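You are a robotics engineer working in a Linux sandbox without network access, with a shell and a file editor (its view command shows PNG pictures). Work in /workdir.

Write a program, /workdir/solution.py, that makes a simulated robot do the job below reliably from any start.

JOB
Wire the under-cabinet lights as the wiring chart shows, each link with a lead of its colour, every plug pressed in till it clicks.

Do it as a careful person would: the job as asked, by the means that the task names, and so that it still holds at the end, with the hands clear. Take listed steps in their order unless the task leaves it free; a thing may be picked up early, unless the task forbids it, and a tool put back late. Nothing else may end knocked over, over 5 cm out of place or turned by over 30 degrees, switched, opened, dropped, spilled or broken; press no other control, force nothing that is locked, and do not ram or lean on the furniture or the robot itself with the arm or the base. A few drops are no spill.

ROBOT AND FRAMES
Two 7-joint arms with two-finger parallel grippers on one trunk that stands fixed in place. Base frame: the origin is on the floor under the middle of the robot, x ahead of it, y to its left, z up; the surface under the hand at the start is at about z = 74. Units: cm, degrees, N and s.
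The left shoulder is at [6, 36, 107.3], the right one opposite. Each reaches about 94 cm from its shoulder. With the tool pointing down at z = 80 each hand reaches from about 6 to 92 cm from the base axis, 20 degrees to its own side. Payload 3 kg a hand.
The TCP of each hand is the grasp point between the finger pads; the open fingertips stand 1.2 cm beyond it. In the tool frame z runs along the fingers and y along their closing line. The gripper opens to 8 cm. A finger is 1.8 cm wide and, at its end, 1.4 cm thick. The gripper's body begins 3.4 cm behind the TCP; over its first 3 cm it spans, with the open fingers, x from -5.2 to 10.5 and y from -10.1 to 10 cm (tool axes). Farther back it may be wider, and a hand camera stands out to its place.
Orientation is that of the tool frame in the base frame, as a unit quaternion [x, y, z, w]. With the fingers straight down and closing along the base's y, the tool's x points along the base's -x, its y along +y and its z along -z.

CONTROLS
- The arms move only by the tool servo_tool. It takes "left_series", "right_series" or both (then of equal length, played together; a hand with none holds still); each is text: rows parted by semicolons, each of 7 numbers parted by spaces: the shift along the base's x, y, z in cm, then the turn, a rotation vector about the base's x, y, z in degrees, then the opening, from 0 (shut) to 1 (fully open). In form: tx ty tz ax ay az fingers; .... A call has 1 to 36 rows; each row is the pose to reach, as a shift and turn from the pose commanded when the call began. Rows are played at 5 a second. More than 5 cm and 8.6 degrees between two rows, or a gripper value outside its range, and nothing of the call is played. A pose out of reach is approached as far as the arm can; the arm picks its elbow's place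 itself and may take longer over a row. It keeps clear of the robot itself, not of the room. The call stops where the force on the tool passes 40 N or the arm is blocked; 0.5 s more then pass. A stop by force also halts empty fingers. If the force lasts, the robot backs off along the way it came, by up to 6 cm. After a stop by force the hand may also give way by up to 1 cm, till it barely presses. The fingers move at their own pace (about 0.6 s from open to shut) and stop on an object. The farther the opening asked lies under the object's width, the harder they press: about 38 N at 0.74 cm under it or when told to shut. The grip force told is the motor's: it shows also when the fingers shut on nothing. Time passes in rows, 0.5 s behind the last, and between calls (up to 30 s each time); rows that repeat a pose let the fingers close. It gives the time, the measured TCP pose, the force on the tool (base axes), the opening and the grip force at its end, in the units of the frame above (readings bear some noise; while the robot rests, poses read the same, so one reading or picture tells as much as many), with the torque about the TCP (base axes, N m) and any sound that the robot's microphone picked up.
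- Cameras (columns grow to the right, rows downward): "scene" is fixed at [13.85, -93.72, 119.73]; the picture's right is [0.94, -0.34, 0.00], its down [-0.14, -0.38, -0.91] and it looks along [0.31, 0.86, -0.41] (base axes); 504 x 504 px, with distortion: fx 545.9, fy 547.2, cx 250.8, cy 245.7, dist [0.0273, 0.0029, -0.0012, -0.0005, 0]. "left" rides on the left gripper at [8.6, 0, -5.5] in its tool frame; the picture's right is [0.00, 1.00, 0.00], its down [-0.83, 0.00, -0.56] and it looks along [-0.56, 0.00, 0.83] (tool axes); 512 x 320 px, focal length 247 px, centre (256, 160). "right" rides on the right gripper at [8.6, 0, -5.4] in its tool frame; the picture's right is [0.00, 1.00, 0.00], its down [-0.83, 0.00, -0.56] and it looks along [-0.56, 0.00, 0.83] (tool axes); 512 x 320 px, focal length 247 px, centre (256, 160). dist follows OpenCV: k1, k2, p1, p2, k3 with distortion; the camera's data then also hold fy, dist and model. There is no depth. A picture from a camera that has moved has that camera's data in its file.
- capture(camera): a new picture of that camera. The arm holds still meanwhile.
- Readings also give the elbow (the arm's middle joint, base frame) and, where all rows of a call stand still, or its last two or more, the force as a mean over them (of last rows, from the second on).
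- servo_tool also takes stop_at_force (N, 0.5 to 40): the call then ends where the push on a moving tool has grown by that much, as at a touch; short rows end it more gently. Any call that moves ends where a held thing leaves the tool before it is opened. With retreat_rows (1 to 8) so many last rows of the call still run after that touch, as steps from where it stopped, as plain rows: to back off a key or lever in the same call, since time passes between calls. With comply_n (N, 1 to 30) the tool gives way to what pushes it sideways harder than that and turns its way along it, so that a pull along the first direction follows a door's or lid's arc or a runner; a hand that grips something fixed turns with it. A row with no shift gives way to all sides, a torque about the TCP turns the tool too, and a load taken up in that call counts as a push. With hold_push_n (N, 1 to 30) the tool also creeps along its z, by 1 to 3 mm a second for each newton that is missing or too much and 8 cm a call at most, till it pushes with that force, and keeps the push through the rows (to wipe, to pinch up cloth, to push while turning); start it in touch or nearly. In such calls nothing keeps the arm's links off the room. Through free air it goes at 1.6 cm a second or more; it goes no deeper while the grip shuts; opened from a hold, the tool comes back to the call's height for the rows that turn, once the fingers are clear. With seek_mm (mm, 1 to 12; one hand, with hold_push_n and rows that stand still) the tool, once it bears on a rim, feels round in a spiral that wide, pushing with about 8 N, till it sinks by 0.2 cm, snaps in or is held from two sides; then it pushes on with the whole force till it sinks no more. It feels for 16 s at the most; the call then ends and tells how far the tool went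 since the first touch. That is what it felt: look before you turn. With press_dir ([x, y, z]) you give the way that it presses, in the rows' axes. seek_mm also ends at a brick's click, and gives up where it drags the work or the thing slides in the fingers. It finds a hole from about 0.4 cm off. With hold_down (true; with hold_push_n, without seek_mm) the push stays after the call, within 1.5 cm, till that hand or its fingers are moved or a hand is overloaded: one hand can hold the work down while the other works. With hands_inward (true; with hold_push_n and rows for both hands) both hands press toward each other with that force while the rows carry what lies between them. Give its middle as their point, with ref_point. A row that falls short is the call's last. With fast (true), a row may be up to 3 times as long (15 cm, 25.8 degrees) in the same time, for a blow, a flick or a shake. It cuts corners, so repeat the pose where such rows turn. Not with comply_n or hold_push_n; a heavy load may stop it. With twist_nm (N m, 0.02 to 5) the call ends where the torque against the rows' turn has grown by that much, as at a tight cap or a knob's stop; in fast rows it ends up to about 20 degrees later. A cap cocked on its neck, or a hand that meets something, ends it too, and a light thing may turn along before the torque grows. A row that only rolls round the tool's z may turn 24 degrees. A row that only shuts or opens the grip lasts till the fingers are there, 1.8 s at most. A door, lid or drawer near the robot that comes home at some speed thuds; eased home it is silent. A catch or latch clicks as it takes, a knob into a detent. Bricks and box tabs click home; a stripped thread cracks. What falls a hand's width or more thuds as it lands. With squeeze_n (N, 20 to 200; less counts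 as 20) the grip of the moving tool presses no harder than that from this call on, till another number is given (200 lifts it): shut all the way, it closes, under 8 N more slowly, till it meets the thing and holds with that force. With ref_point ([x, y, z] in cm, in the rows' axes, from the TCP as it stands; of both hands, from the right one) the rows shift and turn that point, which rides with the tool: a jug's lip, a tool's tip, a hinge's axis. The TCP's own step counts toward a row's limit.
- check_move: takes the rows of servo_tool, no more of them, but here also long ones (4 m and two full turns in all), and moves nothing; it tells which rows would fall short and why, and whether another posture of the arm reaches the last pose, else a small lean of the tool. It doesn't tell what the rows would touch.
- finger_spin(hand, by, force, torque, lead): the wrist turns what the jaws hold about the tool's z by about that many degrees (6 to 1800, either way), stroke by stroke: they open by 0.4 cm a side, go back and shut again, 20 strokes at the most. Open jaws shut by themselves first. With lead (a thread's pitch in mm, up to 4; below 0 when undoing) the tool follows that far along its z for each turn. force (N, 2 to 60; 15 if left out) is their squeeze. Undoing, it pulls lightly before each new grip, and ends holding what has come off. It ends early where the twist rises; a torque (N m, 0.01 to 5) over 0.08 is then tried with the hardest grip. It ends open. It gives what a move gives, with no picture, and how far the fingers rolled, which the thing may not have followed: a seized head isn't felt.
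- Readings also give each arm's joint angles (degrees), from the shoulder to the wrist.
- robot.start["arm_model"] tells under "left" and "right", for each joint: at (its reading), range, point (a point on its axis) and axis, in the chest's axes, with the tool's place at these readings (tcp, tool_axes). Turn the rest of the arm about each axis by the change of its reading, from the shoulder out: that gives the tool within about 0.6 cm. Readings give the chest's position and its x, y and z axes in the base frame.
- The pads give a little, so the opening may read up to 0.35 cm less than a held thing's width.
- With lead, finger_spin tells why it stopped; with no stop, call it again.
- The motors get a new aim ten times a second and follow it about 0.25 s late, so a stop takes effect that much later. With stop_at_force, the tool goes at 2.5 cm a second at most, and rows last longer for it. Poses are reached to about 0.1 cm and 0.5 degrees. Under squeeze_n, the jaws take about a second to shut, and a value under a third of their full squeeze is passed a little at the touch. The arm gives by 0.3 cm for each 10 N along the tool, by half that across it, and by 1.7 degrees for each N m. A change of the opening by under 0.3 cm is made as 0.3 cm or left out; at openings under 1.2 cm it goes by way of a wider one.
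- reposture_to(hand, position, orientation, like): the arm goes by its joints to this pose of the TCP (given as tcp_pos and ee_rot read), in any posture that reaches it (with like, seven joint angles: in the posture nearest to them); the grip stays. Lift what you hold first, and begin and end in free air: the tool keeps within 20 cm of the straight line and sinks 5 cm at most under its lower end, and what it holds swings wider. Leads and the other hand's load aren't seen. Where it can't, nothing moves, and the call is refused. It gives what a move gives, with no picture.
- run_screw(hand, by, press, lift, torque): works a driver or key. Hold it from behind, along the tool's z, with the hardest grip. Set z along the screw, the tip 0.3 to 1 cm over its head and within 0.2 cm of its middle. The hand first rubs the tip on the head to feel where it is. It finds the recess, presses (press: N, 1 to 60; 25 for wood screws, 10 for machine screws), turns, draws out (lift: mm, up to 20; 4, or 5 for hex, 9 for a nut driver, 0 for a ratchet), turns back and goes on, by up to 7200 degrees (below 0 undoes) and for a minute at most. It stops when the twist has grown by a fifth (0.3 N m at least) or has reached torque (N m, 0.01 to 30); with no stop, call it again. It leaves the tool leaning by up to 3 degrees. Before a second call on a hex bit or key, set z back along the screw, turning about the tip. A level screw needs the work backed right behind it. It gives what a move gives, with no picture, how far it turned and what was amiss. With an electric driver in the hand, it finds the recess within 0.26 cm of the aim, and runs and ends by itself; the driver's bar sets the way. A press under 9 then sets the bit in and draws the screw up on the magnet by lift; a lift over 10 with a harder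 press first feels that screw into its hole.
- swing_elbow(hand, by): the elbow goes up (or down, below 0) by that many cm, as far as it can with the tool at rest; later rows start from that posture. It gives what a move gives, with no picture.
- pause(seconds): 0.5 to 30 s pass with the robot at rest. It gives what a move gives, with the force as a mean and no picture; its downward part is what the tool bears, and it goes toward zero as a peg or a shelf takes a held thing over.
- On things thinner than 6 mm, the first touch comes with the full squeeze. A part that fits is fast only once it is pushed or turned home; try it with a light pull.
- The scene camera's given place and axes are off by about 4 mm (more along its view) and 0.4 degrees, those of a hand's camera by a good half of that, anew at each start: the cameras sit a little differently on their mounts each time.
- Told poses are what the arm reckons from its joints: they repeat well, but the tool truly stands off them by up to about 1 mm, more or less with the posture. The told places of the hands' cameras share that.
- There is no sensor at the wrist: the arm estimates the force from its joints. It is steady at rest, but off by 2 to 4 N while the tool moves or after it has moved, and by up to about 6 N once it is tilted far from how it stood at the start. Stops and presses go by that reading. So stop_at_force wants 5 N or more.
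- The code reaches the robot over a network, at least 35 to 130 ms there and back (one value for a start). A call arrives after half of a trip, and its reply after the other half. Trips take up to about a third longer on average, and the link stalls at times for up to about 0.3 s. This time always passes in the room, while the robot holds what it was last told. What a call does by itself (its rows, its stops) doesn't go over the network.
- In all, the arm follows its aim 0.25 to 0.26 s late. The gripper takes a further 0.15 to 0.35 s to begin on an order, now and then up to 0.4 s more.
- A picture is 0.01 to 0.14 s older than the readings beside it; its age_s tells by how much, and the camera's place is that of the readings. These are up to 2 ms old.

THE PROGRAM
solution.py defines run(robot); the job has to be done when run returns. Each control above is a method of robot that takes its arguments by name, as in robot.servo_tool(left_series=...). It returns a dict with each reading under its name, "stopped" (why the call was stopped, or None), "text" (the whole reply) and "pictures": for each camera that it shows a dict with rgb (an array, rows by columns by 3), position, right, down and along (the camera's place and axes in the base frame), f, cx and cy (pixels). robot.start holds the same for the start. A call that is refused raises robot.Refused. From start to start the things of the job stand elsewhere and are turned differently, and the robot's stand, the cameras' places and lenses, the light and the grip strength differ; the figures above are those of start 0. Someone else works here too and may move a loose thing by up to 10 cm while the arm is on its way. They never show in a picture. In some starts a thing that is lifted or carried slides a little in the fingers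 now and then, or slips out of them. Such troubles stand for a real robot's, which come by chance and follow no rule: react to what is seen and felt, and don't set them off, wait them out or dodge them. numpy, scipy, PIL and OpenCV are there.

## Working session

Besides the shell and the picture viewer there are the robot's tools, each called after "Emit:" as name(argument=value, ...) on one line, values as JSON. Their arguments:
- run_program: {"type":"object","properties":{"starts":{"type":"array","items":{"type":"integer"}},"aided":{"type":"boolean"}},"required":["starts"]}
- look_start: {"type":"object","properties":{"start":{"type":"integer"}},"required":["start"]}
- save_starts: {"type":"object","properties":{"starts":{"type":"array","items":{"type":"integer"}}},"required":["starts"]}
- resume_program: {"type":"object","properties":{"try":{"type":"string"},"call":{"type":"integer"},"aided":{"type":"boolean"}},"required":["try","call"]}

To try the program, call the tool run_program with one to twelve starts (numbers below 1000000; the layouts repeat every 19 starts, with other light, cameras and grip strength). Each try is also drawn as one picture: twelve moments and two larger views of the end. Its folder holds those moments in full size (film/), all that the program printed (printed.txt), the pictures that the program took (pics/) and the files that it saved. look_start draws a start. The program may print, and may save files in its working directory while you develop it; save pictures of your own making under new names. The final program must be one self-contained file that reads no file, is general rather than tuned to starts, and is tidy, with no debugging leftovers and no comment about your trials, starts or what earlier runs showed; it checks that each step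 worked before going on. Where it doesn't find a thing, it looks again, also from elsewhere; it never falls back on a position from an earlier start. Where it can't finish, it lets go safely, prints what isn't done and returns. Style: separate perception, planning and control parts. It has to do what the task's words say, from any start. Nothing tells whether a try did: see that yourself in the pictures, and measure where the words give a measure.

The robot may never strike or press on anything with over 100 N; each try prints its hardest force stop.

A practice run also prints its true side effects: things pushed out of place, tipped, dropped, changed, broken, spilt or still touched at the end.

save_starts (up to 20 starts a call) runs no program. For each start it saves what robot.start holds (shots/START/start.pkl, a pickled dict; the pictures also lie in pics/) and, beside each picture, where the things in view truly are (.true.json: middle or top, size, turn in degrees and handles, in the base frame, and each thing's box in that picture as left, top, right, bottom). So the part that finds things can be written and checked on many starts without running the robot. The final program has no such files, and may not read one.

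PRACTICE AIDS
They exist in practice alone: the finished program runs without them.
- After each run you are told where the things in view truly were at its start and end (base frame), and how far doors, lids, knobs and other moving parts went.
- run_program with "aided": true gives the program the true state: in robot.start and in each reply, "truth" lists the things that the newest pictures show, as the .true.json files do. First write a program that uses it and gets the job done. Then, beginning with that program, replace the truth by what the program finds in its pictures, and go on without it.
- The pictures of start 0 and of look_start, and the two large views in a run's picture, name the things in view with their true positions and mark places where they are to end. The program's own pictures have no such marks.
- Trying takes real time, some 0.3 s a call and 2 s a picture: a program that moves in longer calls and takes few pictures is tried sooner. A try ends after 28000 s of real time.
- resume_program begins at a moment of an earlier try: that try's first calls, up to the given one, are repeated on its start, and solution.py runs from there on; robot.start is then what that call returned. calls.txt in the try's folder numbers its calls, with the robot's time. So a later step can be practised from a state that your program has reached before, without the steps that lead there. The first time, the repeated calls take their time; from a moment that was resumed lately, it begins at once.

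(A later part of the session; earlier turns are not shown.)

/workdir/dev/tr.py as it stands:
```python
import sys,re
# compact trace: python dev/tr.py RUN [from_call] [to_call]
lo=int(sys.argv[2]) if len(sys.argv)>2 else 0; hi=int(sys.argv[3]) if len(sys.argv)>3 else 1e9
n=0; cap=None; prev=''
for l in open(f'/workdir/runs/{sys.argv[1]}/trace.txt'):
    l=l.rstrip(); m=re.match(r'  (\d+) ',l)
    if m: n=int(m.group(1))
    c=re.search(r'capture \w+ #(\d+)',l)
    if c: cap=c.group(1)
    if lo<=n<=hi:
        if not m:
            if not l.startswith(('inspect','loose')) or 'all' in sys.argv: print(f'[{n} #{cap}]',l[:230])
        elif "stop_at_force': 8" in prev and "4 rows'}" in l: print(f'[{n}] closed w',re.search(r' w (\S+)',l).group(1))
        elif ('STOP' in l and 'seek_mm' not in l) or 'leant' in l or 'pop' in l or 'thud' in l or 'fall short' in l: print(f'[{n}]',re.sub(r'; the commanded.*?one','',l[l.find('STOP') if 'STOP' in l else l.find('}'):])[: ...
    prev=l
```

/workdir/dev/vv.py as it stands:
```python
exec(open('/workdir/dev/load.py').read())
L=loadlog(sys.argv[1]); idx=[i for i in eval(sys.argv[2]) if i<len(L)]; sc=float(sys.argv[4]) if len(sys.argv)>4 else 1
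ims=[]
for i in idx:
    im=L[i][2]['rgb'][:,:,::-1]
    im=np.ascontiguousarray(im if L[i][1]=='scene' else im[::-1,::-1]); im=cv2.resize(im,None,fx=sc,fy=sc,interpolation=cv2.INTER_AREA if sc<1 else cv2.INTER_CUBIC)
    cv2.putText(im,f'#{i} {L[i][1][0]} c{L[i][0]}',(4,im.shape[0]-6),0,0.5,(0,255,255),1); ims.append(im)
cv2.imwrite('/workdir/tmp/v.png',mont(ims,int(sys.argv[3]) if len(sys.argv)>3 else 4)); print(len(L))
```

Emit:
run_program(starts=[150,105,154,140,141,142,147,149], aided=true)

```text
start 150: the program ran to its end; ended at 877 s after 365 calls; force stops 0; side effects: none; picture: runs/054_start150/film.png
truly, at the start (base frame, cm): black link lead middle [41.8, 37.4, 74.3]; black barrel plug middle [50.5, 37.5, 74.6], turned -105.0 degrees; black barrel plug middle [49.4, 33.1, 74.6], turned -105.0 degrees; red link lead middle [38.3, 22.7, 74.3]; red barrel plug middle [45.2, 28.0, 74.6], turned -67.0 degrees; red barrel plug middle [47.0, 23.9, 74.6], turned -67.0 degrees; white link lead middle [40.1, 13.4, 74.3]; white barrel plug middle [48.8, 13.9, 74.6], turned -101.0 degrees; white barrel plug middle [47.9, 9.5, 74.7], turned -101.0 degrees; white link lead middle [48.3, 10.1, 74.3]; white barrel plug middle [56.9, 8.4, 74.6], turned -115.0 degrees; white barrel plug middle [55.0, 4.4, 74.6], turned -115.0 degrees; white link lead middle [44.4, -29.6, 74.3]; white barrel plug middle [52.1, -25.6, 74.6], turned -78.0 degrees; white barrel plug middle [53.1, -30.0, 74.6], turned -77.0 degrees; blue link lead middle [39.7, -17.9, 74.3]
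truly, at the end (base frame, cm): black link lead middle [62.8, 31.0, 87.5]; black barrel plug middle [63.9, 33.4, 80.3], turned 161.0 degrees; black barrel plug middle [63.9, 26.3, 79.8], turned 71.0 degrees; red link lead middle [64.7, 15.1, 87.1]; red barrel plug middle [63.9, 19.6, 79.8], turned 150.0 degrees; red barrel plug middle [63.9, 11.8, 79.8], turned 71.0 degrees; white link lead middle [70.1, 4.1, 84.0]; white barrel plug middle [71.9, -1.0, 79.2], turned 91.0 degrees; white barrel plug middle [63.9, 3.3, 79.9], turned 41.0 degrees; white link lead middle [67.6, 13.7, 83.3]; white barrel plug middle [71.9, 13.0, 79.2], turned 81.0 degrees; white barrel plug middle [63.9, 7.6, 79.8], turned 41.0 degrees; white link lead middle [62.4, -4.0, 86.9]; white barrel plug middle [63.9, -0.8, 79.8], turned 140.0 degrees; white barrel plug middle [63.8, -9.2, 79.3], turned 100.0 degrees; blue link lead middle [68.6, -24.9, 87.3]

start 105: the program ran to its end; ended at 950 s after 405 calls; force stops 0; side effects: none; picture: runs/054_start105/film.png
truly, at the start (base frame, cm): black link lead middle [41.7, 26.3, 74.5]; black barrel plug middle [48.3, 32.2, 74.6], turned -62.0 degrees; black barrel plug middle [49.9, 28.6, 74.6], turned -60.0 degrees; red link lead middle [43.5, 21.0, 74.4]; red barrel plug middle [52.1, 21.8, 74.6], turned -100.0 degrees; red barrel plug middle [51.5, 17.2, 74.6], turned -100.0 degrees; white link lead middle [50.5, -0.6, 74.3]; white barrel plug middle [57.3, 4.9, 74.6], turned -65.0 degrees; white barrel plug middle [59.2, 0.8, 74.6], turned -65.0 degrees; white link lead middle [53.0, -8.8, 75.0]; white barrel plug middle [61.5, -7.0, 74.6], turned -95.0 degrees; white barrel plug middle [61.0, -11.4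, 74.6], turned -95.0 degrees; white link lead middle [53.1, -23.7, 74.3]; white barrel plug middle [61.3, -26.7, 74.6], turned -125.0 degrees; white barrel plug middle [58.7, -30.4, 74.6], turned -125.0 degrees; blue link lead middle [44.3, -11.3, 74.3]
truly, at the end (base frame, cm): black link lead middle [70.8, 24.0, 87.9]; black barrel plug middle [68.9, 21.3, 79.8], turned 90.0 degrees; black barrel plug middle [68.9, 28.5, 80.2], turned 19.0 degrees; red link lead middle [67.4, 12.3, 87.1]; red barrel plug middle [68.9, 14.7, 79.8], turned 150.0 degrees; red barrel plug middle [68.8, 6.8, 79.9], turned 89.0 degrees; white link lead middle [72.9, -7.3, 84.3]; white barrel plug middle [68.9, -1.6, 79.8], turned 140.0 degrees; white barrel plug middle [76.9, -6.0, 79.3], turned 90.0 degrees; white link lead middle [66.2, -8.3, 85.8]; white barrel plug middle [68.9, -5.8, 79.8], turned 140.0 degrees; white barrel plug middle [68.9, -14.2, 79.2], turned 100.0 degrees; white link lead middle [72.7, 8.8, 83.4]; white barrel plug middle [76.9, 8.0, 79.2], turned 81.0 degrees; white barrel plug middle [68.9, 2.6, 79.8], turned 30.0 degrees; blue link lead middle [73.4, -28.5, 86.5]
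The black link needs another try: the plug is no longer where it was.

start 154: the program ran to its end; ended at 884 s after 370 calls; force stops 0; side effects: none; picture: runs/054_start154/film.png
truly, at the start (base frame, cm): black link lead middle [33.5, 29.3, 74.3]; black barrel plug middle [42.2, 28.7, 74.6], turned -109.0 degrees; black barrel plug middle [40.7, 24.4, 74.6], turned -109.0 degrees; red link lead middle [41.1, 11.1, 74.3]; red barrel plug middle [49.2, 14.3, 74.6], turned -83.0 degrees; red barrel plug middle [49.8, 9.9, 74.6], turned -83.0 degrees; white link lead middle [40.8, 3.3, 74.3]; white barrel plug middle [49.5, 2.9, 74.6], turned -107.0 degrees; white barrel plug middle [48.2, -1.4, 74.6], turned -107.0 degrees; white link lead middle [49.1, -6.0, 74.3]; white barrel plug middle [57.5, -3.6, 74.6], turned -89.0 degrees; white barrel plug middle [57.6, -8.1, 74.6], turned -89.0 degrees; white link lead middle [39.0, -33.4, 74.3]; white barrel plug middle [46.4, -28.6, 74.6], turned -72.0 degrees; white barrel plug middle [47.8, -32.9, 74.6], turned -72.0 degrees; blue link lead middle [36.0, -16.9, 74.3]
truly, at the end (base frame, cm): black link lead middle [65.3, 20.3, 87.5]; black barrel plug middle [63.9, 23.5, 80.2], turned 150.0 degrees; black barrel plug middle [63.9, 16.3, 79.8], turned 70.0 degrees; red link lead middle [65.0, 5.0, 87.9]; red barrel plug middle [63.9, 1.8, 79.8], turned 80.0 degrees; red barrel plug middle [63.9, 9.7, 79.8], turned 39.0 degrees; white link lead middle [67.7, 3.8, 83.2]; white barrel plug middle [71.9, 3.0, 79.2], turned 80.0 degrees; white barrel plug middle [63.9, -2.4, 79.8], turned 40.0 degrees; white link lead middle [69.4, -6.2, 84.3]; white barrel plug middle [71.9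, -11.0, 79.2], turned 90.0 degrees; white barrel plug middle [63.9, -6.6, 79.9], turned -20.0 degrees; white link lead middle [63.7, -14.5, 87.2]; white barrel plug middle [63.9, -10.8, 79.8], turned 140.0 degrees; white barrel plug middle [63.9, -19.2, 79.2], turned 90.0 degrees; blue link lead middle [68.6, -35.0, 87.4]

start 140: the program ran to its end; ended at 985 s after 393 calls; force stops 0; side effects: none; picture: runs/054_start140/film.png
truly, at the start (base frame, cm): black link lead middle [40.3, 30.7, 74.3]; black barrel plug middle [47.4, 35.8, 74.6], turned -69.0 degrees; black barrel plug middle [49.0, 31.6, 74.6], turned -69.0 degrees; red link lead middle [47.8, 27.5, 74.3]; red barrel plug middle [56.4, 29.8, 74.6], turned -95.0 degrees; red barrel plug middle [56.0, 25.3, 74.6], turned -95.0 degrees; white link lead middle [43.1, 13.6, 74.3]; white barrel plug middle [51.8, 12.5, 74.6], turned -112.0 degrees; white barrel plug middle [50.0, 8.3, 74.6], turned -112.0 degrees; white link lead middle [48.3, -0.8, 74.3]; white barrel plug middle [55.8, 3.7, 74.6], turned -74.0 degrees; white barrel plug middle [57.1, -0.7, 74.6], turned -74.0 degrees; white link lead middle [45.3, -27.2, 74.3]; white barrel plug middle [53.5, -24.1, 74.6], turned -84.0 degrees; white barrel plug middle [54.0, -28.6, 74.6], turned -84.0 degrees; blue link lead middle [44.3, -14.4, 74.3]
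truly, at the end (base frame, cm): black link lead middle [61.7, 31.5, 87.2]; black barrel plug middle [64.0, 33.5, 80.3], turned 151.0 degrees; black barrel plug middle [63.9, 26.3, 79.9], turned 150.0 degrees; red link lead middle [62.4, 16.6, 87.1]; red barrel plug middle [63.9, 19.7, 79.8], turned 151.0 degrees; red barrel plug middle [63.9, 11.8, 79.8], turned 91.0 degrees; white link lead middle [67.7, 13.6, 82.9]; white barrel plug middle [71.9, 13.0, 79.2], turned 81.0 degrees; white barrel plug middle [63.9, 7.6, 79.8], turned 30.0 degrees; white link lead middle [67.7, -2.3, 83.7]; white barrel plug middle [63.9, 3.4, 79.8], turned 160.0 degrees; white barrel plug middle [71.9, -1.0, 79.2], turned 90.0 degrees; white link lead middle [63.8, -4.5, 87.2]; white barrel plug middle [63.9, -0.8, 79.8], turned 140.0 degrees; white barrel plug middle [63.9, -9.2, 79.2], turned 101.0 degrees; blue link lead middle [68.6, -24.8, 87.3]

start 141: the program ran to its end; ended at 1747 s after 810 calls; force stops 1, the hardest at 40 N; side effects: none; picture: runs/054_start141/film.png
truly, at the start (base frame, cm): black link lead middle [31.8, 35.8, 74.3]; black barrel plug middle [40.3, 37.4, 74.6], turned -94.0 degrees; black barrel plug middle [40.0, 32.9, 74.6], turned -94.0 degrees; red link lead middle [31.7, 19.3, 74.3]; red barrel plug middle [39.7, 22.7, 74.6], turned -82.0 degrees; red barrel plug middle [40.3, 18.2, 74.6], turned -82.0 degrees; white link lead middle [30.5, 8.4, 74.3]; white barrel plug middle [37.4, 13.7, 74.6], turned -67.0 degrees; white barrel plug middle [39.2, 9.5, 74.6], turned -68.0 degrees; white link lead middle [34.1, 2.1, 74.3]; white barrel plug middle [42.8, 3.3, 74.6], turned -96.0 degrees; white barrel plug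 middle [42.1, -1.2, 74.6], turned -96.0 degrees; white link lead middle [38.0, -33.5, 74.3]; white barrel plug middle [43.5, -26.7, 74.6], turned -54.0 degrees; white barrel plug middle [46.1, -30.3, 74.6], turned -54.0 degrees; blue link lead middle [32.9, -16.8, 74.3]
truly, at the end (base frame, cm): black link lead middle [51.6, 30.1, 83.4]; black barrel plug middle [53.9, 33.5, 80.2], turned -91.0 degrees; black barrel plug middle [53.9, 26.3, 79.8], turned 9.0 degrees; red link lead middle [51.8, 17.3, 84.0]; red barrel plug middle [53.9, 19.7, 79.8], turned 150.0 degrees; red barrel plug middle [53.9, 11.8, 79.8], turned 90.0 degrees; white link lead middle [57.7, 13.7, 83.3]; white barrel plug middle [61.9, 13.0, 79.2], turned 80.0 degrees; white barrel plug middle [53.9, 7.6, 79.9], turned 38.0 degrees; white link lead middle [57.8, -2.1, 83.2]; white barrel plug middle [53.9, 3.3, 79.8], turned -160.0 degrees; white barrel plug middle [61.9, -1.0, 79.2], turned 90.0 degrees; white link lead middle [51.9, -2.6, 84.3]; white barrel plug middle [53.9, -0.8, 79.8], turned 150.0 degrees; white barrel plug middle [53.9, -9.2, 79.2], turned 110.0 degrees; blue link lead middle [58.6, -24.8, 87.4]
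The red link needs another try: the plug has shifted in the fingers.
The black link needs another try: the plug does not find its socket.
The black link needs another try: something is in the fingers' way.
The black link needs another try: something is in the fingers' way.
The black link needs another try: something is in the fingers' way.
The black link needs another try: something is in the fingers' way.

start 142: the program ran to its end; ended at 995 s after 428 calls; force stops 0; side effects: none; picture: runs/054_start142/film.png
truly, at the start (base frame, cm): black link lead middle [34.9, 44.7, 74.3]; black barrel plug middle [43.6, 44.1, 74.6], turned -109.0 degrees; black barrel plug middle [42.1, 39.8, 74.6], turned -109.0 degrees; red link lead middle [30.9, 25.2, 74.3]; red barrel plug middle [39.6, 25.1, 74.6], turned -105.0 degrees; red barrel plug middle [38.4, 20.8, 74.6], turned -105.0 degrees; white link lead middle [37.7, 11.7, 74.3]; white barrel plug middle [45.3, 16.0, 74.6], turned -75.0 degrees; white barrel plug middle [46.4, 11.7, 74.6], turned -75.0 degrees; white link lead middle [32.2, 0.6, 74.3]; white barrel plug middle [39.4, 5.6, 74.6], turned -70.0 degrees; white barrel plug middle [40.9, 1.4, 74.6], turned -70.0 degrees; white link lead middle [26.6, -31.2, 74.3]; white barrel plug middle [32.8, -25.1, 74.6], turned -60.0 degrees; white barrel plug middle [35.1, -28.9, 74.6], turned -60.0 degrees; blue link lead middle [34.5, -17.5, 74.3]
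truly, at the end (base frame, cm): blue link lead middle [58.3, -25.1, 87.4]; blue barrel plug middle [61.8, -27.1, 79.3], turned 139.0 degrees; blue barrel plug middle [53.9, -23.1, 79.3], turned 30.0 degrees; leg socket middle [30.5, -67.6, 76.3], turned -90.0 degrees; leg socket middle [30.5, -56.1, 76.3], turned -90.0 degrees; leg socket middle [39.3, -67.6, 76.3], turned -90.0 degrees; leg socket middle [39.3, -56.1, 76.3], turned -90.0 degrees; toe kick clip middle [48.9, -58.0, 75.5], turned -90.0 degrees; toe kick clip middle [48.9, -67.0, 75.5], turned -90.0 degrees; lock pin middle [57.5, -60.2, 76.2], turned -90.0 degrees; lock pin middle [57.5, -63.8, 76.2], turned -90.0 degrees; lock pin middle [57.5, -56.6, 76.2], turned -90.0 degrees; drilled pin block middle [57.5, -62.0, 75.2], turned -90.0 degrees

start 147: the program ran to its end; ended at 937 s after 372 calls; force stops 2, the hardest at 40 N; side effects: none; picture: runs/054_start147/film.png
truly, at the start (base frame, cm): black link lead middle [38.2, 24.0, 74.3]; black barrel plug middle [46.4, 27.1, 74.6], turned -84.0 degrees; black barrel plug middle [46.9, 22.6, 74.6], turned -84.0 degrees; red link lead middle [25.7, 4.1, 74.3]; red barrel plug middle [34.0, 6.5, 74.6], turned -88.0 degrees; red barrel plug middle [34.1, 2.0, 74.6], turned -88.0 degrees; white link lead middle [32.7, -6.8, 74.3]; white barrel plug middle [41.3, -5.5, 74.6], turned -96.0 degrees; white barrel plug middle [40.9, -9.9, 74.6], turned -96.0 degrees; white link lead middle [34.4, -19.5, 74.5]; white barrel plug middle [41.8, -15.1, 74.6], turned -72.0 degrees; white barrel plug middle [43.1, -18.8, 74.7], turned -72.0 degrees; white link lead middle [38.3, -39.5, 74.3]; white barrel plug middle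 [46.8, -37.3, 74.6], turned -90.0 degrees; white barrel plug middle [46.8, -41.8, 74.6], turned -90.0 degrees; blue link lead middle [37.2, -25.4, 74.3]
truly, at the end (base frame, cm): blue link lead middle [58.5, -39.9, 87.4]; blue barrel plug middle [61.9, -42.0, 79.2], turned 150.0 degrees; blue barrel plug middle [53.9, -38.2, 79.2], turned 30.0 degrees; leg socket middle [30.5, -71.1, 76.3], turned -90.0 degrees; leg socket middle [39.3, -71.1, 76.3], turned -90.0 degrees; leg socket middle [30.5, -82.6, 76.3], turned -90.0 degrees; leg socket middle [39.3, -82.6, 76.3], turned -90.0 degrees; toe kick clip middle [48.9, -73.0, 75.5], turned -90.0 degrees; lock pin middle [57.5, -71.6, 76.2], turned -90.0 degrees

start 149: the program ran to its end; ended at 904 s after 376 calls; force stops 0; side effects: none; picture: runs/054_start149/film.png
truly, at the start (base frame, cm): black link lead middle [39.1, 24.0, 74.3]; black barrel plug middle [47.2, 27.1, 74.6], turned -84.0 degrees; black barrel plug middle [47.7, 22.6, 74.6], turned -84.0 degrees; red link lead middle [38.0, 11.1, 74.4]; red barrel plug middle [46.7, 11.7, 74.6], turned -101.0 degrees; red barrel plug middle [45.7, 7.3, 74.7], turned -101.0 degrees; white link lead middle [45.3, 6.5, 74.3]; white barrel plug middle [53.1, 10.3, 74.6], turned -79.0 degrees; white barrel plug middle [54.0, 5.9, 74.6], turned -79.0 degrees; white link lead middle [46.4, -0.3, 74.3]; white barrel plug middle [55.1, -0.8, 74.6], turned -108.0 degrees; white barrel plug middle [53.7, -5.1, 74.6], turned -108.0 degrees; white link lead middle [47.7, -40.4, 74.3]; white barrel plug middle [56.3, -39.0, 74.6], turned -95.0 degrees; white barrel plug middle [55.9, -43.4, 74.6], turned -95.0 degrees; blue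 link lead middle [35.5, -20.4, 74.3]
truly, at the end (base frame, cm): black link lead middle [63.8, 20.7, 87.7]; black barrel plug middle [64.0, 23.4, 80.3], turned 150.0 degrees; black barrel plug middle [63.9, 16.3, 79.8], turned 71.0 degrees; red link lead middle [63.1, 6.7, 87.4]; red barrel plug middle [63.9, 9.7, 79.8], turned 150.0 degrees; red barrel plug middle [63.8, 1.8, 79.9], turned 80.0 degrees; white link lead middle [63.9, -14.6, 87.2]; white barrel plug middle [63.9, -10.8, 79.8], turned 140.0 degrees; white barrel plug middle [63.8, -19.2, 79.3], turned 91.0 degrees; white link lead middle [70.0, -6.0, 84.3]; white barrel plug middle [71.9, -11.0, 79.2], turned 90.0 degrees; white barrel plug middle [63.9, -6.6, 79.8], turned 31.0 degrees; white link lead middle [67.9, 3.8, 83.1]; white barrel plug middle [71.9, 3.0, 79.2], turned 81.0 degrees; white barrel plug middle [63.9, -2.4, 79.8], turned 50.0 degrees; blue link lead middle [68.6, -34.8, 87.3]
```

```bash
cd /workdir && python dev/tr.py 054_start141 | grep -v "   near\|changed by as much" | awk '/===== \(.red/{f=1} f' | cut -c1-300 | head -120
```

```text
[188 #34] ===== ('red', 'dimmer OUT', 'hub IN') 0
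[191 #34] transfer right 2.87 slant 40 offset 0.93 droll 0 grasp z [ 0.76  0.08 -0.64] end z [ 0.32  0.56 -0.77] 55 goal y [-0.87  0.5   0.  ] lean 0
[193 #35] hover [ 0.42  0.12 -0.  ] [-0.    0.02  0.  ] 0.99 0.99 1.0
[193 #35] truth red barrel plug [39.7, 22.7, 74.6] yaw -82.0 tilt 90 | err [0.06 0.03 0.06] mine az 8 tilt 90
[201 #36] seek [0.04 0.   0.09] turned 0.8 w 1.25 True True
[205 #36] regrip [ 0.    0.01 -0.06] 7
[209 #36] ===== ('red', 'dimmer OUT', 'hub IN') 0
[219 #40] free [([-2.9, 18.9, 1.6], [-0.56, -0.52, -0.64], 31, 0.97)]
[219 #40] truth red barrel plug [47.2, 24.8, 75.6] yaw 108.0 tilt 51 | err [0.09 0.22 0.09] mine az -137 tilt 50
[222 #40] transfer right 1.25 slant 50 offset 0.93 droll 180 grasp z [ 0.13 -0.16 -0.98] end z [ 0.77  0.   -0.64] 42 goal y [-0. -1.  0.] lean 0
[224 #41] hover [-0.   -0.05 -0.01] [-0.01  0.    0.01] 0.97 0.99 1.0
[224 #41] truth red barrel plug [47.2, 24.8, 75.6] yaw 108.0 tilt 51 | err [0.09 0.16 0.08] mine az -137 tilt 50
[236 #41] SETBACK the plug has shifted in the fingers
[237 #42] ===== ('red', 'dimmer OUT', 'hub IN') 1
[247 #46] free [([-3.4, 18.3, 2.3], [-0.22, -0.02, -0.98], 10, 0.91)]
[247 #46] truth red barrel plug [46.6, 24.2, 76.3] yaw 84.0 tilt 12 | err [0.09 0.13 0.12] mine az -174 tilt 13
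[250 #46] transfer right 0.79 slant 50 offset 0.93 droll 180 grasp z [ 0.61 -0.07 -0.79] end z [ 0.77  0.   -0.64] 36 goal y [-0. -1.  0.] lean 0
[252 #47] hover [-0.03 -0.08 -0.1 ] [ 0.03  0.01 -0.01] 0.93 0.99 1.0
[252 #47] truth red barrel plug [46.6, 24.2, 76.3] yaw 84.0 tilt 12 | err [0.05 0.05 0.03] mine az -177 tilt 11
[259 #48] seek [-0.06 -0.11 -0.01] turned 2.2 w 1.23 True True
[263 #48] regrip [ 0.09 -0.13 -0.01] 8
[267 #48] ===== ('black', 'driver OUT', 'dimmer IN') 0
[285] } right hand would fall short: row 1, 2, 4 (row 1: the arm would meet the other arm; short by 12.5 cm and 0.0 degrees; another posture of the arm reaches the last pose)
[287] } right hand would fall short: row 1, 2, 3, 4, 5 (row 1: the arm would meet the other arm; short by 14.9 cm and 0.0 degrees; another posture of the arm reaches the last p
[289] } right hand would fall short: row 1, 2, 3, 4, 5, 10, 11, 12 (row 1: the arm would meet the other arm; short by 12.8 cm and 0.0 degrees; another posture of the arm reache
[291] } right hand would fall short: row 1, 2, 3, 4, 5 (row 1: the arm would meet the other arm; short by 14.9 cm and 0.0 degrees; another posture of the arm reaches the last p
[293] } right hand would fall short: row 1, 2, 3, 4, 5, 10, 11, 12 (row 1: the arm would meet the other arm; short by 12.5 cm and 0.0 degrees; another posture of the arm reache
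[295] } right hand would fall short: row 1, 2, 3, 4, 5, 6 (row 1: the arm would meet the other arm; short by 16.0 cm and 0.0 degrees; another posture of the arm reaches the las
[297] } right hand would fall short: row 1, 2, 3, 4, 5, 6, 7, 8, 9, 10, 11, 12 (row 1: the arm would meet the other arm; short by 12.4 cm and 0.0 degrees; another posture of th
[299] } right hand would fall short: row 10, 11, 12 (row 10: joint 7 at its end (1 is at the shoulder); short by 0.2 cm and 49.0 degrees; another posture of the arm reaches the
[322 #57] free [([-9.8, 31.4, 0.9], [1.0, -0.05, -0.02], 3, 0.97), ([-10.1, 27.0, 0.9], [1.0, -0.05, -0.02], 0, 0.97)]
[322 #57] LAY OUT [[-12.1, 31.5, 0.7], [-16.1, 31.9, 0.4], [-20.0, 32.2, 0.4], [-23.4, 31.1, 0.7], [-22.2, 27.7, 0.2], [-18.2, 27.4, 0.4]]
[325 #57] transfer left 5.21 slant 75 offset 0.93 droll 180 grasp z [-0.26  0.03 -0.97] end z [ 0.    0.26 -0.97] 7 goal y [-1.  0.  0.] lean 90
[328] STOP stopped in row 7 (left hand): the force on the tool passed its limit at 40 N (the readings are from after the stop)
[329] closed w 0.26
[335 #57] ===== ('black', 'driver OUT', 'dimmer IN') 1
[369 #67] free [([-21.4, -9.3, 0.9], [0.31, -0.94, 0.11], 2, 0.96), ([-9.2, -1.2, 0.7], [0.93, -0.36, 0.01], -2, 0.94), ([-28.7, 1.6, 6.1], [0.76, 0.52, -0.4], 39, 0.53)]
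[381 #71] free [([-21.4, -9.3, 0.7], [0.31, -0.95, 0.02], -1, 0.99), ([-9.2, -1.3, 0.7], [0.94, -0.34, -0.02], 3, 0.99)]
[385 #71] transfer right 2.28 slant 40 offset 0.93 droll 0 grasp z [ 0.71 -0.25 -0.66] end z [ 0.32  0.56 -0.77] 51 goal y [-0.87  0.5   0.  ] lean 0
[387 #72] hover [ 0.11 -0.   -0.05] [-0.   -0.    0.02] 0.98 0.99 1.0
[387 #72] truth black barrel plug [40.8, 4.7, 74.6] yaw 69.0 tilt 90 | err [0.1  0.13 0.06] mine az -20 tilt 90
[394 #73] seek [ 0.69 -0.33  1.  ] turned 0.8 w 1.25 False False
[401 #73] SETBACK the plug does not find its socket
[402 #74] ===== ('blue', 'corner IN', 'range OUT') 0
[419 #78] transfer left 2.15 slant 40 offset 0.93 droll 180 grasp z [ 0.75  0.17 -0.64] end z [ 0.32 -0.56 -0.77] 60 goal y [-0.87 -0.5   0.  ] lean 0
[421 #79] hover [ 0.09  0.1  -0.  ] [ 0.   -0.01  0.  ] 0.99 0.99 1.0
[421 #79] truth white barrel plug [53.9, -9.2, 79.2] yaw 110.0 tilt 0 | err [-12.22  -7.16  -4.54] mine az 12 tilt 90
[424] closed w 1.25
[428 #80] seek [-0.05 -0.05 -0.01] turned 1.7 w 1.25 True True
[432 #80] regrip [-0.01 -0.08 -0.02] 9
[436 #80] ===== ('blue', 'corner IN', 'range OUT') 0
[447 #84] free [([-3.5, -33.8, 1.5], [-0.61, 0.51, -0.61], -27, 0.95)]
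[447 #84] truth white barrel plug [53.9, -9.2, 79.2] yaw 110.0 tilt 0 | err [ -7.33 -18.65  -3.65] mine az 140 tilt 53
[450 #84] transfer right 1.6 slant 50 offset 0.93 droll 180 grasp z [ 0.06  0.16 -0.99] end z [ 0.38  0.66 -0.64] 32 goal y [ 0.87 -0.5   0.  ] lean 0
[452 #85] hover [-0.01  0.01 -0.04] [ 0.02 -0.01 -0.03] 0.93 0.84 1.0
[452 #85] truth white barrel plug [53.9, -9.2, 79.2] yaw 110.0 tilt 0 | err [ -7.34 -18.64  -3.69] mine az 139 tilt 50
[455] closed w 1.25
[459 #86] seek [-0.07 -0.18  0.14] turned 2.7 w 1.23 True True
[463 #86] regrip [ 0.03  0.02 -0.  ] 10
[467 #86] ===== ('black', 'driver OUT', 'dimmer IN') 2
[500 #96] free [([-7.9, 0.4, 0.7], [0.57, 0.82, -0.09], -14, 0.78), ([-8.1, -2.7, 0.9], [0.75, -0.66, 0.01], 8, 0.71), ([-27.0, -11.4, 11.6], [-0.04, -0.99, -0.14], 30, 0.71)]
[512 #100] free [([-7.9, 0.3, 0.6], [0.54, 0.84, 0.06], -12, 0.82), ([-8.5, -2.5, 0.8], [0.67, -0.73, 0.14], -28, 0.58)]
[516 #100] transfer right 12.19 slant -75 offset -0.93 droll 0 grasp z [ 0.17  0.27 -0.95] end z [ 0.97  0.   -0.26] 8 goal y [ 0. -1.  0.] lean 0
[518 #101] hover [-0.11 -0.11  0.06] [-0.03  0.02 -0.06] 0.76 0.73 1.0
[518 #101] truth black barrel plug [42.1, 6.5, 74.6] yaw 142.0 tilt 90 | err [-0.12 -0.32  0.06] mine az 59 tilt 90
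[526 #102] seek [0.03 0.08 0.63] turned 1.7 w 1.23 True True
[530 #102] regrip [ 0.04  0.15 -0.  ] 11
[534 #102] ===== ('black', 'driver OUT', 'dimmer IN') 0
[545 #106] free []
[556 #110] free [([6.6, 29.4, 5.1], [0.91, 0.25, -0.32], 91, 0.6)]
[556 #110] RESEAT [ 0. -1.  0.]
[559 #110] transfer left 2.03 slant 34 offset 0.75 droll 90 grasp z [ 0.   -0.56 -0.83] end z [-0.48 -0.28 -0.83] 10 goal y [-0.87 -0.5   0.  ] lean 0
[566 #110] SETBACK something is in the fingers' way
[585 #117] ===== ('black', 'driver OUT', 'dimmer IN') 1
[597 #121] free [([6.7, 29.1, 4.6], [-0.44, -0.42, -0.79], -160, 0.62)]
[608 #125] free [([7.0, 29.4, 5.1], [0.94, 0.24, -0.25], 1, 0.67)]
[608 #125] RESEAT [ 0. -1.  0.]
[611 #125] transfer left 2.24 slant 34 offset 0.75 droll 90 grasp z [ 0.   -0.56 -0.83] end z [-0.48  0.28 -0.83] 10 goal y [-0.87  0.5   0.  ] lean 0
[618 #125] SETBACK something is in the fingers' way
[637 #132] ===== ('black', 'driver OUT', 'dimmer IN') 2
[649 #136] free [([7.3, 29.4, 4.8], [0.88, 0.23, -0.41], -7, 0.75)]
[660 #140] free [([7.1, 29.4, 5.0], [0.92, 0.25, -0.3], 0, 0.68), ([19.1, 15.0, 2.7], [0.14, 0.94, -0.3], 9, 0.54)]
[660 #140] RESEAT [ 0. -1.  0.]
[663 #140] transfer left 2.12 slant 34 offset 0.75 droll 90 grasp z [ 0.   -0.56 -0.83] end z [-0.43  0.36 -0.83] 10 goal y [-0.77  0.64  0.  ] lean 0
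[670 #140] SETBACK something is in the fingers' way
[689 #147] ===== ('black', 'driver OUT', 'dimmer IN') 3
[705 #151] free [([7.3, 29.2, 5.0], [0.88, 0.13, -0.46], -3, 0.69), ([9.2, 14.8, 3.3], [-0.71, -0.16, 0.68], -7, 0.65)]
[716 #155] free [([7.2, 29.2, 4.9], [0.94, 0.17, -0.3], -1, 0.68)]
[716 #155] RESEAT [ 0. -1.  0.]
[719 #155] transfer left 2.97 slant 34 offset 0.75 droll 90 grasp z [ 0.   -0.56 -0.83] end z [-0.56 -0.   -0.83] 11 goal y [-1.  0.  0.] lean 0
[726 #155] SETBACK something is in the fingers' way
[745 #162] ===== ('black', 'driver OUT', 'dimmer IN') 4
[757 #166] free [([9.5, 15.1, 3.1], [-0.67, -0.37, 0.64], -19, 0.76), ([7.4, 29.2, 4.9], [0.88, 0.14, -0.45], -2, 0.7)]
[768 #170] free [([7.2, 29.3, 5.1], [0.91, 0.18, -0.38], -1, 0.78), ([17.2, 10.5, 4.9], [-0.04, -0.99, -0.1], 50, 0.74), ([16.3, 11.0, 5.8], [0.18, -0.93, -0.31], -36, 0.69)]
[768 #170] truth black barrel plug [57.2, 35.2, 79.0] yaw 180.0 tilt 69 | err [-0.01  0.08  0.14] mine az 11 tilt 68
[771 #170] transfer left 7.75 slant -72 offset -0.93 droll 0 grasp z [-0.11  0.21 -0.97] end z [ 0.94  0.17 -0.31] 4 goal y [ 0.17 -0.98  0.  ] lean 0
[773 #171] hover [0. 0. 0.] [0. 0. 0.] 0.78 0.61 1.0
[773 #171] truth black barrel plug [57.2, 35.2, 79.0] yaw 180.0 tilt 69 | err [-0.01  0.08  0.14] mine az 11 tilt 68
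[781 #172] seek [-0.12 -0.03  0.11] turned 1.9 w 1.23 True True
[785 #172] regrip [ 0.04 -0.01 -0.04] 12
```

```bash
cd /workdir && python dev/tr.py 054_start105 | grep -v "   near\|changed by as much" | awk '/===== \(.black/{f=1} f' | cut -c1-300 | head -24; cat tmp/t64.py | head -30
```

```text
[201 #33] ===== ('black', 'driver OUT', 'dimmer IN') 0
[204 #33] transfer right 4.41 slant 46 offset 0.93 droll 0 grasp z [ 0.61  0.32 -0.72] end z [ 0.36  0.62 -0.69] 38 goal y [-0.87  0.5   0.  ] lean 0
[206 #34] hover [-0. -0.  0.] [-0.  0.  0.] -0.0 -0.0 1.0
[206 #34] truth black barrel plug [50.3, 29.8, 74.6] yaw 7.0 tilt 90 | err [-1.9   2.43  0.07] mine az 28 tilt 90
[206 #34] SETBACK the plug is no longer where it was
[207 #35] ===== ('black', 'driver OUT', 'dimmer IN') 1
[226 #39] transfer left 5.21 slant 40 offset 0.93 droll 180 grasp z [-0.19  0.74 -0.64] end z [ 0.22 -0.6  -0.77] 80 goal y [-0.94 -0.34  0.  ] lean 0
[228 #40] hover [-0.04  0.04  0.  ] [-0.01 -0.    0.  ] 0.99 0.99 1.0
[228 #40] truth black barrel plug [53.7, 29.8, 74.6] yaw 15.0 tilt 90 | err [0.02 0.   0.07] mine az 105 tilt 90
[235 #41] seek [-0.05  0.01 -0.03] turned 2.1 w 1.21 True True
[239 #41] regrip [-0.05 -0.03  0.01] 7
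[243 #41] ===== ('black', 'driver OUT', 'dimmer IN') 0
[253 #45] free [([-1.1, 21.8, 1.6], [-0.45, 0.49, -0.75], -26, 0.9)]
[253 #45] truth black barrel plug [63.9, 22.7, 75.7] yaw 67.0 tilt 47 | err [ 0.14  0.07 -0.04] mine az 132 tilt 42
[257 #45] transfer right 2.66 slant -72 offset -0.93 droll 0 grasp z [ 0.6  -0.04 -0.8 ] end z [ 0.95  0.   -0.31] 39 goal y [ 0. -1.  0.] lean 0
[259 #46] hover [ 0.09 -0.09 -0.11] [ 0.04 -0.01 -0.03] 0.9 0.93 1.0
[259 #46] truth black barrel plug [63.9, 22.7, 75.7] yaw 67.0 tilt 47 | err [ 0.23 -0.01 -0.15] mine az 130 tilt 39
[266 #47] seek [0.47 0.15 0.53] turned 2.2 w 1.21 True False
[270 #47] regrip [-0.03  0.08 -0.48] 8
[274 #47] regrip [ 0.01  0.05 -0.08] 8
[278 #47] ===== ('white', 'hub 3', 'nook IN') 0
[278 #47]   REFUSED reposture_to {'hand': 'right', 'position': [57.3, -6.4, 106.0], 'orientation': [0.9, -0.0, 0.4, 0.0], 'like': [-60.6, 17.5, 96.8, 131.0, -90.7, 40.9, -76.9]} it found no way there; nothing moved
[281 #47] transfer right 2.45 slant 40 offset 0.93 droll 0 grasp z [ 0.77 -0.04 -0.64] end z [ 0.41  0.49 -0.77] 110 goal y [-0.77  0.64  0.  ] lean 0
[283 #48] hover [-0.   -0.44  0.  ] [-0.   -0.05  0.  ] 0.99 0.99 1.0
# tethered transfers in short
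import glob,re,sys
import numpy as np
np.set_printoptions(precision=2,suppress=True,linewidth=200)
back='-a' not in sys.argv
for f in sorted(sum((glob.glob(f'runs/{p}*/trace.txt') for p in sys.argv[1:]),[])):
    for s in open(f).read().split('=====')[1:]:
        link=eval(re.match(r' (\(.*?\))',s)[1]); teth='\nfree' in s.split('\ntransfer')[0]
        if not teth or back and link[2] not in('range IN','sink IN'): continue
        t=re.search(r'mine az (\S+) tilt (\d+)',s)
        parts=s.split('\ntransfer')[1:]
        for part in parts or ['']:
            m=re.match(r' (\w+) (\S+) slant (\S+) offset (\S+) droll (\S+).*? lean (\d+)',part)
            if not m: print(f[5:17],link[2],'no transfer'); continue
            sl,off=float(m[3]),float(m[4]); a=np.radians(sl); nom=-off*np.array([np.cos(a),0,-np.sin(a)])+0.7*np.array([np.sin(a),0,np.cos(a)])
            pre=part.split('seek_mm')[0]
            N=[(np.array(list(map(float,q[1].split()))),int(q[0])) for q in re.findall(r'tilt (\d+) in tool \[(.*?)\]',pre[pre.rfind('\n  ',0,pre.rfind('capture')):])]
            o=min(N,key=lambda n:np.linalg.norm(n[0]-nom)) if N else None
            sk=re.search(r'\nseek (\[.*?\]) turned (\S+) w (\S+) (\w+) (\w+)',part); sb=re.search(r'SETBACK (.*)',part)
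            print(f[5:17],link[2][:5],'RESEAT'*('RESEAT' in s),t and t.groups(),m[1][0],'cost',m[2],'s',m[3],'off',m[4],'dr',m[5],'lean',m[6],'|',o and ((o[0]-nom)[::2],o[1]),'| seek',sk and (sk[1],sk[4][0],sk[5][0]),'regrips',part.count('\nregrip'),sb[1][:40] if sb else '')
```

```bash
cd /workdir && python dev/tr.py 054_start141 385 402 | cut -c1-260; python dev/tr.py 054_start141 559 566 | cut -c1-260; awk '/===== \(.black/{f=1} f' runs/054_start141/trace.txt | head -42 | cut -c1-250;  python dev/vv.py 054_start141 "[72,73,74,101,102,103,104,105,106,111]" 3 1.0
```

```text
[385 #71] transfer right 2.28 slant 40 offset 0.93 droll 0 grasp z [ 0.71 -0.25 -0.66] end z [ 0.32  0.56 -0.77] 51 goal y [-0.87  0.5   0.  ] lean 0
[387 #72] hover [ 0.11 -0.   -0.05] [-0.   -0.    0.02] 0.98 0.99 1.0
[387 #72] truth black barrel plug [40.8, 4.7, 74.6] yaw 69.0 tilt 90 | err [0.1  0.13 0.06] mine az -20 tilt 90
[388 #72]     near [40.8, 4.7, 74.6] yaw 69.0 tilt 90 in tool [-1.57  0.1   3.81]
[389 #72]     near [40.8, 4.6, 74.8] yaw 68.0 tilt 98 in tool [-0.14  0.32  1.07]
[390 #72]     near [40.9, 4.8, 74.9] yaw 70.0 tilt 99 in tool [-0.05  0.08  1.01]
[391 #72]     near [40.8, 4.8, 76.9] yaw 70.0 tilt 99 in tool [-0.12  0.04  0.95]
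[392 #72]     near [53.8, 33.2, 82.8] yaw -29.0 tilt 9 in tool [0.12 0.04 1.06]
[393 #73]     near [53.9, 33.2, 82.8] yaw -29.0 tilt 9 in tool [ 0.08 -0.04  1.09]
[394 #73]     near [54.4, 32.8, 81.1] yaw -30.0 tilt 12 in tool [0.15 0.05 0.94]
[394 #73] seek [ 0.69 -0.33  1.  ] turned 0.8 w 1.25 False False
[395 #73]     near [44.2, 19.6, 94.6] yaw 16.0 tilt 65 in tool [0.08 0.06 1.06]
[396 #73]     near [42.1, 6.3, 74.6] yaw 141.0 tilt 90 in tool [-1.4  -1.7   2.97]
[396 #73]     near [40.9, 4.9, 76.9] yaw 70.0 tilt 110 in tool [-0.04  0.02  1.  ]
[397] STOP stopped in row 3 (right hand): the force on the tool changed by as much as was asked; the commanded pose now lies on the row's line, as far along as the tool got
[397 #73]     near [42.1, 6.3, 74.6] yaw 141.0 tilt 90 in tool [-0.89 -1.72  2.51]
[397 #73]     near [40.9, 4.8, 76.2] yaw 70.0 tilt 110 in tool [-0.03  0.09  1.01]
[398 #73]     near [42.1, 6.5, 74.6] yaw 141.0 tilt 90 in tool [-0.91 -1.92  2.45]
[398 #73]     near [40.8, 4.4, 75.7] yaw 66.0 tilt 77 in tool [-0.39  0.5   1.36]
[401 #73] SETBACK the plug does not find its socket
[402 #74] ===== ('blue', 'corner IN', 'range OUT') 0
[559 #110] transfer left 2.03 slant 34 offset 0.75 droll 90 grasp z [ 0.   -0.56 -0.83] end z [-0.48 -0.28 -0.83] 10 goal y [-0.87 -0.5   0.  ] lean 0
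[561 #110]     near [53.9, 33.5, 80.2] yaw -91.0 tilt 1 in tool [-1.63 -0.11  3.65]
[561 #110]     near [56.8, 35.4, 79.2] yaw 180.0 tilt 65 in tool [0.51 2.79 3.42]
[562] STOP stopped in row 6 (left hand): the force on the tool changed by as much as was asked; the commanded pose now lies on the row's line, as far along as the tool got
[562 #110]     near [53.9, 33.5, 80.2] yaw -91.0 tilt 1 in tool [-0.75 -0.08  2.24]
[562 #110]     near [57.0, 34.9, 79.1] yaw -180.0 tilt 72 in tool [1.03 3.02 2.38]
[563 #110]     near [53.9, 33.5, 80.2] yaw -91.0 tilt 1 in tool [-0.81 -0.08  2.2 ]
[563 #110]     near [57.1, 34.8, 79.1] yaw 180.0 tilt 70 in tool [0.88 3.12 2.37]
[566 #110] SETBACK something is in the fingers' way
===== ('black', 'driver OUT', 'dimmer IN') 0
  268 reposture_to {'hand': 'right', 'position': [44.0, -26.9, 106.0], 'orientation': [0.0, 1.0, 0.0, -0.2], 'like': [-67.0, -34.0, 68.6, 127.7, 27.0, 94.9, -14.4]} t=632/1039 [44.0, -26.98, 106.05] w 2.24 F [1.6, -0.2, -2.1] q [-64, -30, 67, 128, 25
  269 check_move {'right_series': '2 rows'} every row is in reach
  270 servo_tool {'right_series': '3 rows'} t=634/1041 [36.67, -26.94, 99.01] w 7.99 F [1.6, -0.9, 1.1] q [-53, -39, 63, 146, 32, 86, -16] 
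  271 capture right #49
  272 servo_tool {'right_series': '6 rows'} t=636/1043 [31.39, -4.86, 98.57] w 7.99 F [0.4, -1.3, -1.3] q [-33, -51, 73, 141, 53, 84, 7] 
  273 capture right #50
  274 servo_tool {'right_series': '5 rows'} t=638/1045 [44.11, -4.94, 106.04] w 7.99 F [0.1, -0.5, -1.0] q [-59, -41, 80, 118, 43, 89, 5] 
  275 reposture_to {'hand': 'right', 'position': [32.0, -62.0, 112.0], 'orientation': [0.4, 0.9, 0.0, 0.0], 'like': [-45.0, -25.0, 0.0, 140.0, 0.0, 60.0, 0.0]} t=641/1047 [31.99, -62.06, 112.0] w 7.99 F [-0.7, 1.0, -0.6] q [-46, -34, 0, 144, 0, 70, 0
  276 reposture_to {'hand': 'left', 'position': [44.0, 39.1, 106.0], 'orientation': [0.0, 1.0, 0.0, -0.2], 'like': [92.7, 47.1, -109.8, 128.6, 29.3, 97.4, -37.3]} t=646/1051 [44.04, 38.99, 106.02] w 2.24 F [1.3, 0.6, 0.2] q [93, 46, -110, 128, 29, 97
  277 check_move {'left_series': '2 rows'} every row is in reach
  278 servo_tool {'left_series': '3 rows'} t=648/1052 [36.7, 39.09, 98.99] w 8.01 F [2.3, -1.8, -0.5] q [103, 52, -112, 147, 34, 89, -41] 
  279 capture left #51
  280 servo_tool {'left_series': '6 rows'} t=650/1054 [31.5, 17.08, 98.65] w 8.01 F [0.8, -0.3, 0.0] q [139, 71, -114, 152, 56, 97, -15] 
  281 capture left #52
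loose [('black', [40.5, 37.5], 0.99), ('blue', [41.8, -16.3], 0.99), ('black', [40.3, 32.9], 0.99), ('blue', [40.4, -11.9], 0.98)]
  282 servo_tool {'left_series': '5 rows'} t=661/1070 [43.97, 17.02, 105.94] w 8.01 F [1.8, -0.8, -0.8] q [116, 59, -111, 128, 49, 99, -17] 
  283 reposture_to {'hand': 'left', 'position': [32.0, 62.0, 112.0], 'orientation': [-0.4, 0.9, 0.0, 0.0], 'like': [-45.0, -25.0, 0.0, 140.0, 0.0, 60.0, 0.0]} t=667/1075 [31.96, 61.97, 111.99] w 8.01 F [1.1, -0.4, 1.0] q [-46, -34, 0, 144, 0, 70, 0] 
  284 reposture_to {'hand': 'right', 'position': [44.0, 37.6, 106.0], 'orientation': [0.0, 1.0, -0.0, 0.3], 'like': [66.7, 56.9, 6.1, 38.3, -36.3, 76.1, 77.0]} t=671/1078 [43.97, 37.6, 105.99] w 7.99 F [-0.2, 1.4, -1.4] q [68, 57, 2, 38, -33, 76, 76]
  285 check_move {'right_series': '12 rows'} right hand would fall short: row 1, 2, 4 (row 1: the arm would meet the other arm; short by 12.5 cm and 0.0 degrees; another posture of the arm reaches the last pose)
  286 reposture_to {'hand': 'right', 'position': [44.0, 37.6, 106.0], 'orientation': [1.0, -0.0, 0.3, 0.0], 'like': [67.6, 54.7, 4.4, 42.9, -38.2, 73.4, -100.8]} t=676/1082 [44.02, 37.55, 105.95] w 7.99 F [0.4, 1.0, -2.4] q [67, 55, 5, 43, -39, 74, -
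  287 check_move {'right_series': '12 rows'} right hand would fall short: row 1, 2, 3, 4, 5 (row 1: the arm would meet the other arm; short by 14.9 cm and 0.0 degrees; another posture of the arm reaches the last pose)
  288 reposture_to {'hand': 'right', 'position': [44.0, 37.6, 106.0], 'orientation': [0.0, 1.0, -0.0, 0.3], 'like': [56.1, 61.6, 38.4, 35.9, -64.7, 83.1, 81.0]} t=681/1086 [44.03, 37.58, 105.99] w 7.99 F [-1.4, -0.1, -2.7] q [56, 61, 38, 36, -64, 83,
  289 check_move {'right_series': '12 rows'} right hand would fall short: row 1, 2, 3, 4, 5, 10, 11, 12 (row 1: the arm would meet the other arm; short by 12.8 cm and 0.0 degrees; another posture of the arm reaches the last pose)
  290 reposture_to {'hand': 'right', 'position': [44.0, 37.6, 106.0], 'orientation': [1.0, -0.0, 0.3, 0.0], 'like': [68.1, 54.6, 3.1, 43.0, -37.2, 73.2, -101.0]} t=686/1091 [43.96, 37.6, 105.99] w 7.99 F [-1.4, 0.5, -0.3] q [67, 55, 5, 42, -38, 74, -
  291 check_move {'right_series': '12 rows'} right hand would fall short: row 1, 2, 3, 4, 5 (row 1: the arm would meet the other arm; short by 14.9 cm and 0.0 degrees; another posture of the arm reaches the last pose)
  292 reposture_to {'hand': 'right', 'position': [44.0, 37.6, 106.0], 'orientation': [0.0, 1.0, -0.0, 0.3], 'like': [65.1, 57.2, 10.3, 38.0, -39.9, 76.9, 77.7]} t=691/1096 [44.01, 37.52, 105.96] w 7.99 F [-1.0, 0.1, -2.2] q [67, 57, 6, 38, -36, 76, 7
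  293 check_move {'right_series': '12 rows'} right hand would fall short: row 1, 2, 3, 4, 5, 10, 11, 12 (row 1: the arm would meet the other arm; short by 12.5 cm and 0.0 degrees; another posture of the arm reaches the last pose)
  294 reposture_to {'hand': 'right', 'position': [44.0, 37.6, 106.0], 'orientation': [1.0, -0.0, 0.3, 0.0], 'like': [62.9, 55.6, 15.8, 42.2, -47.9, 75.9, -98.8]} t=696/1101 [43.95, 37.58, 106.02] w 7.99 F [0.8, 0.1, 0.3] q [62, 56, 17, 42, -49, 76, -
  295 check_move {'right_series': '12 rows'} right hand would fall short: row 1, 2, 3, 4, 5, 6 (row 1: the arm would meet the other arm; short by 16.0 cm and 0.0 degrees; another posture of the arm reaches the last pose)
  296 reposture_to {'hand': 'right', 'position': [44.0, 37.6, 106.0], 'orientation': [0.0, 1.0, -0.0, 0.3], 'like': [63.6, 57.6, 14.5, 37.7, -43.6, 77.7, 78.3]} t=702/1105 [43.95, 37.57, 105.97] w 7.99 F [-0.1, 0.6, -1.4] q [66, 57, 9, 38, -39, 77, 7
  297 check_move {'right_series': '12 rows'} right hand would fall short: row 1, 2, 3, 4, 5, 6, 7, 8, 9, 10, 11, 12 (row 1: the arm would meet the other arm; short by 12.4 cm and 0.0 degrees; another posture of the arm reaches the last pose)
  298 reposture_to {'hand': 'right', 'position': [44.0, 33.1, 106.0], 'orientation': [1.0, -0.0, 0.3, 0.0], 'like': [75.0, 40.5, -11.4, 68.0, -28.7, 62.0, -99.1]} t=707/1111 [44.01, 33.07, 106.01] w 7.99 F [-1.4, 0.6, -2.9] q [73, 40, -8, 68, -31, 62
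  299 check_move {'right_series': '12 rows'} right hand would fall short: row 10, 11, 12 (row 10: joint 7 at its end (1 is at the shoulder); short by 0.2 cm and 49.0 degrees; another posture of the arm reaches the last pose)
  300 reposture_to {'hand': 'right', 'position': [44.0, 31.7, 106.0], 'orientation': [-0.4, 0.9, 0.0, 0.0], 'like': [53.8, 45.7, 13.1, 53.6, -10.5, 77.7, 14.6]} t=711/1116 [44.05, 31.62, 105.99] w 7.99 F [-0.8, -0.4, -1.4] q [54, 46, 13, 54, -10, 78,
  301 check_move {'right_series': '1 rows'} every row is in reach
  302 servo_tool {'right_series': '6 rows'} t=714/1118 [28.96, 31.74, 91.37] w 7.99 F [2.4, -2.1, -1.1] q [36, 48, 46, 87, -41, 58, 43] 
  303 capture right #53
  304 servo_tool {'right_series': '8 rows', 'stop_at_force': 12} t=718/1122 [28.93, 31.65, 100.9] w 7.99 F [1.6, 0.3, -1.7] q [35, 41, 49, 84, -35, 67, 40] 
  305 servo_tool {'right_series': '5 rows'} t=720/1123 [44.06, 31.65, 105.98] w 7.99 F [0.6, 0.5, -1.3] q [39, 52, 45, 52, -36, 82, 23] 
  306 reposture_to {'hand': 'right', 'position': [32.0, -62.0, 112.0], 'orientation': [0.4, 0.9, 0.0, 0.0], 'like': [-45.0, -25.0, 0.0, 140.0, 0.0, 60.0, 0.0]} t=724/1126 [31.98, -62.07, 111.97] w 7.99 F [-0.4, -0.2, 0.1] q [-46, -34, 1, 144, 0, 70, 
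  307 reposture_to {'hand': 'left', 'position': [44.0, 37.6, 106.0], 'orientation': [0.0, 1.0, 0.0, -0.2], 'like': [-101.5, 45.1, 111.9, 130.0, -30.5, 96.1, 30.3]} t=728/1129 [43.96, 37.61, 106.02] w 8.01 F [0.7, -1.7, 0.1] q [-101, 45, 112, 130, -31
179
```

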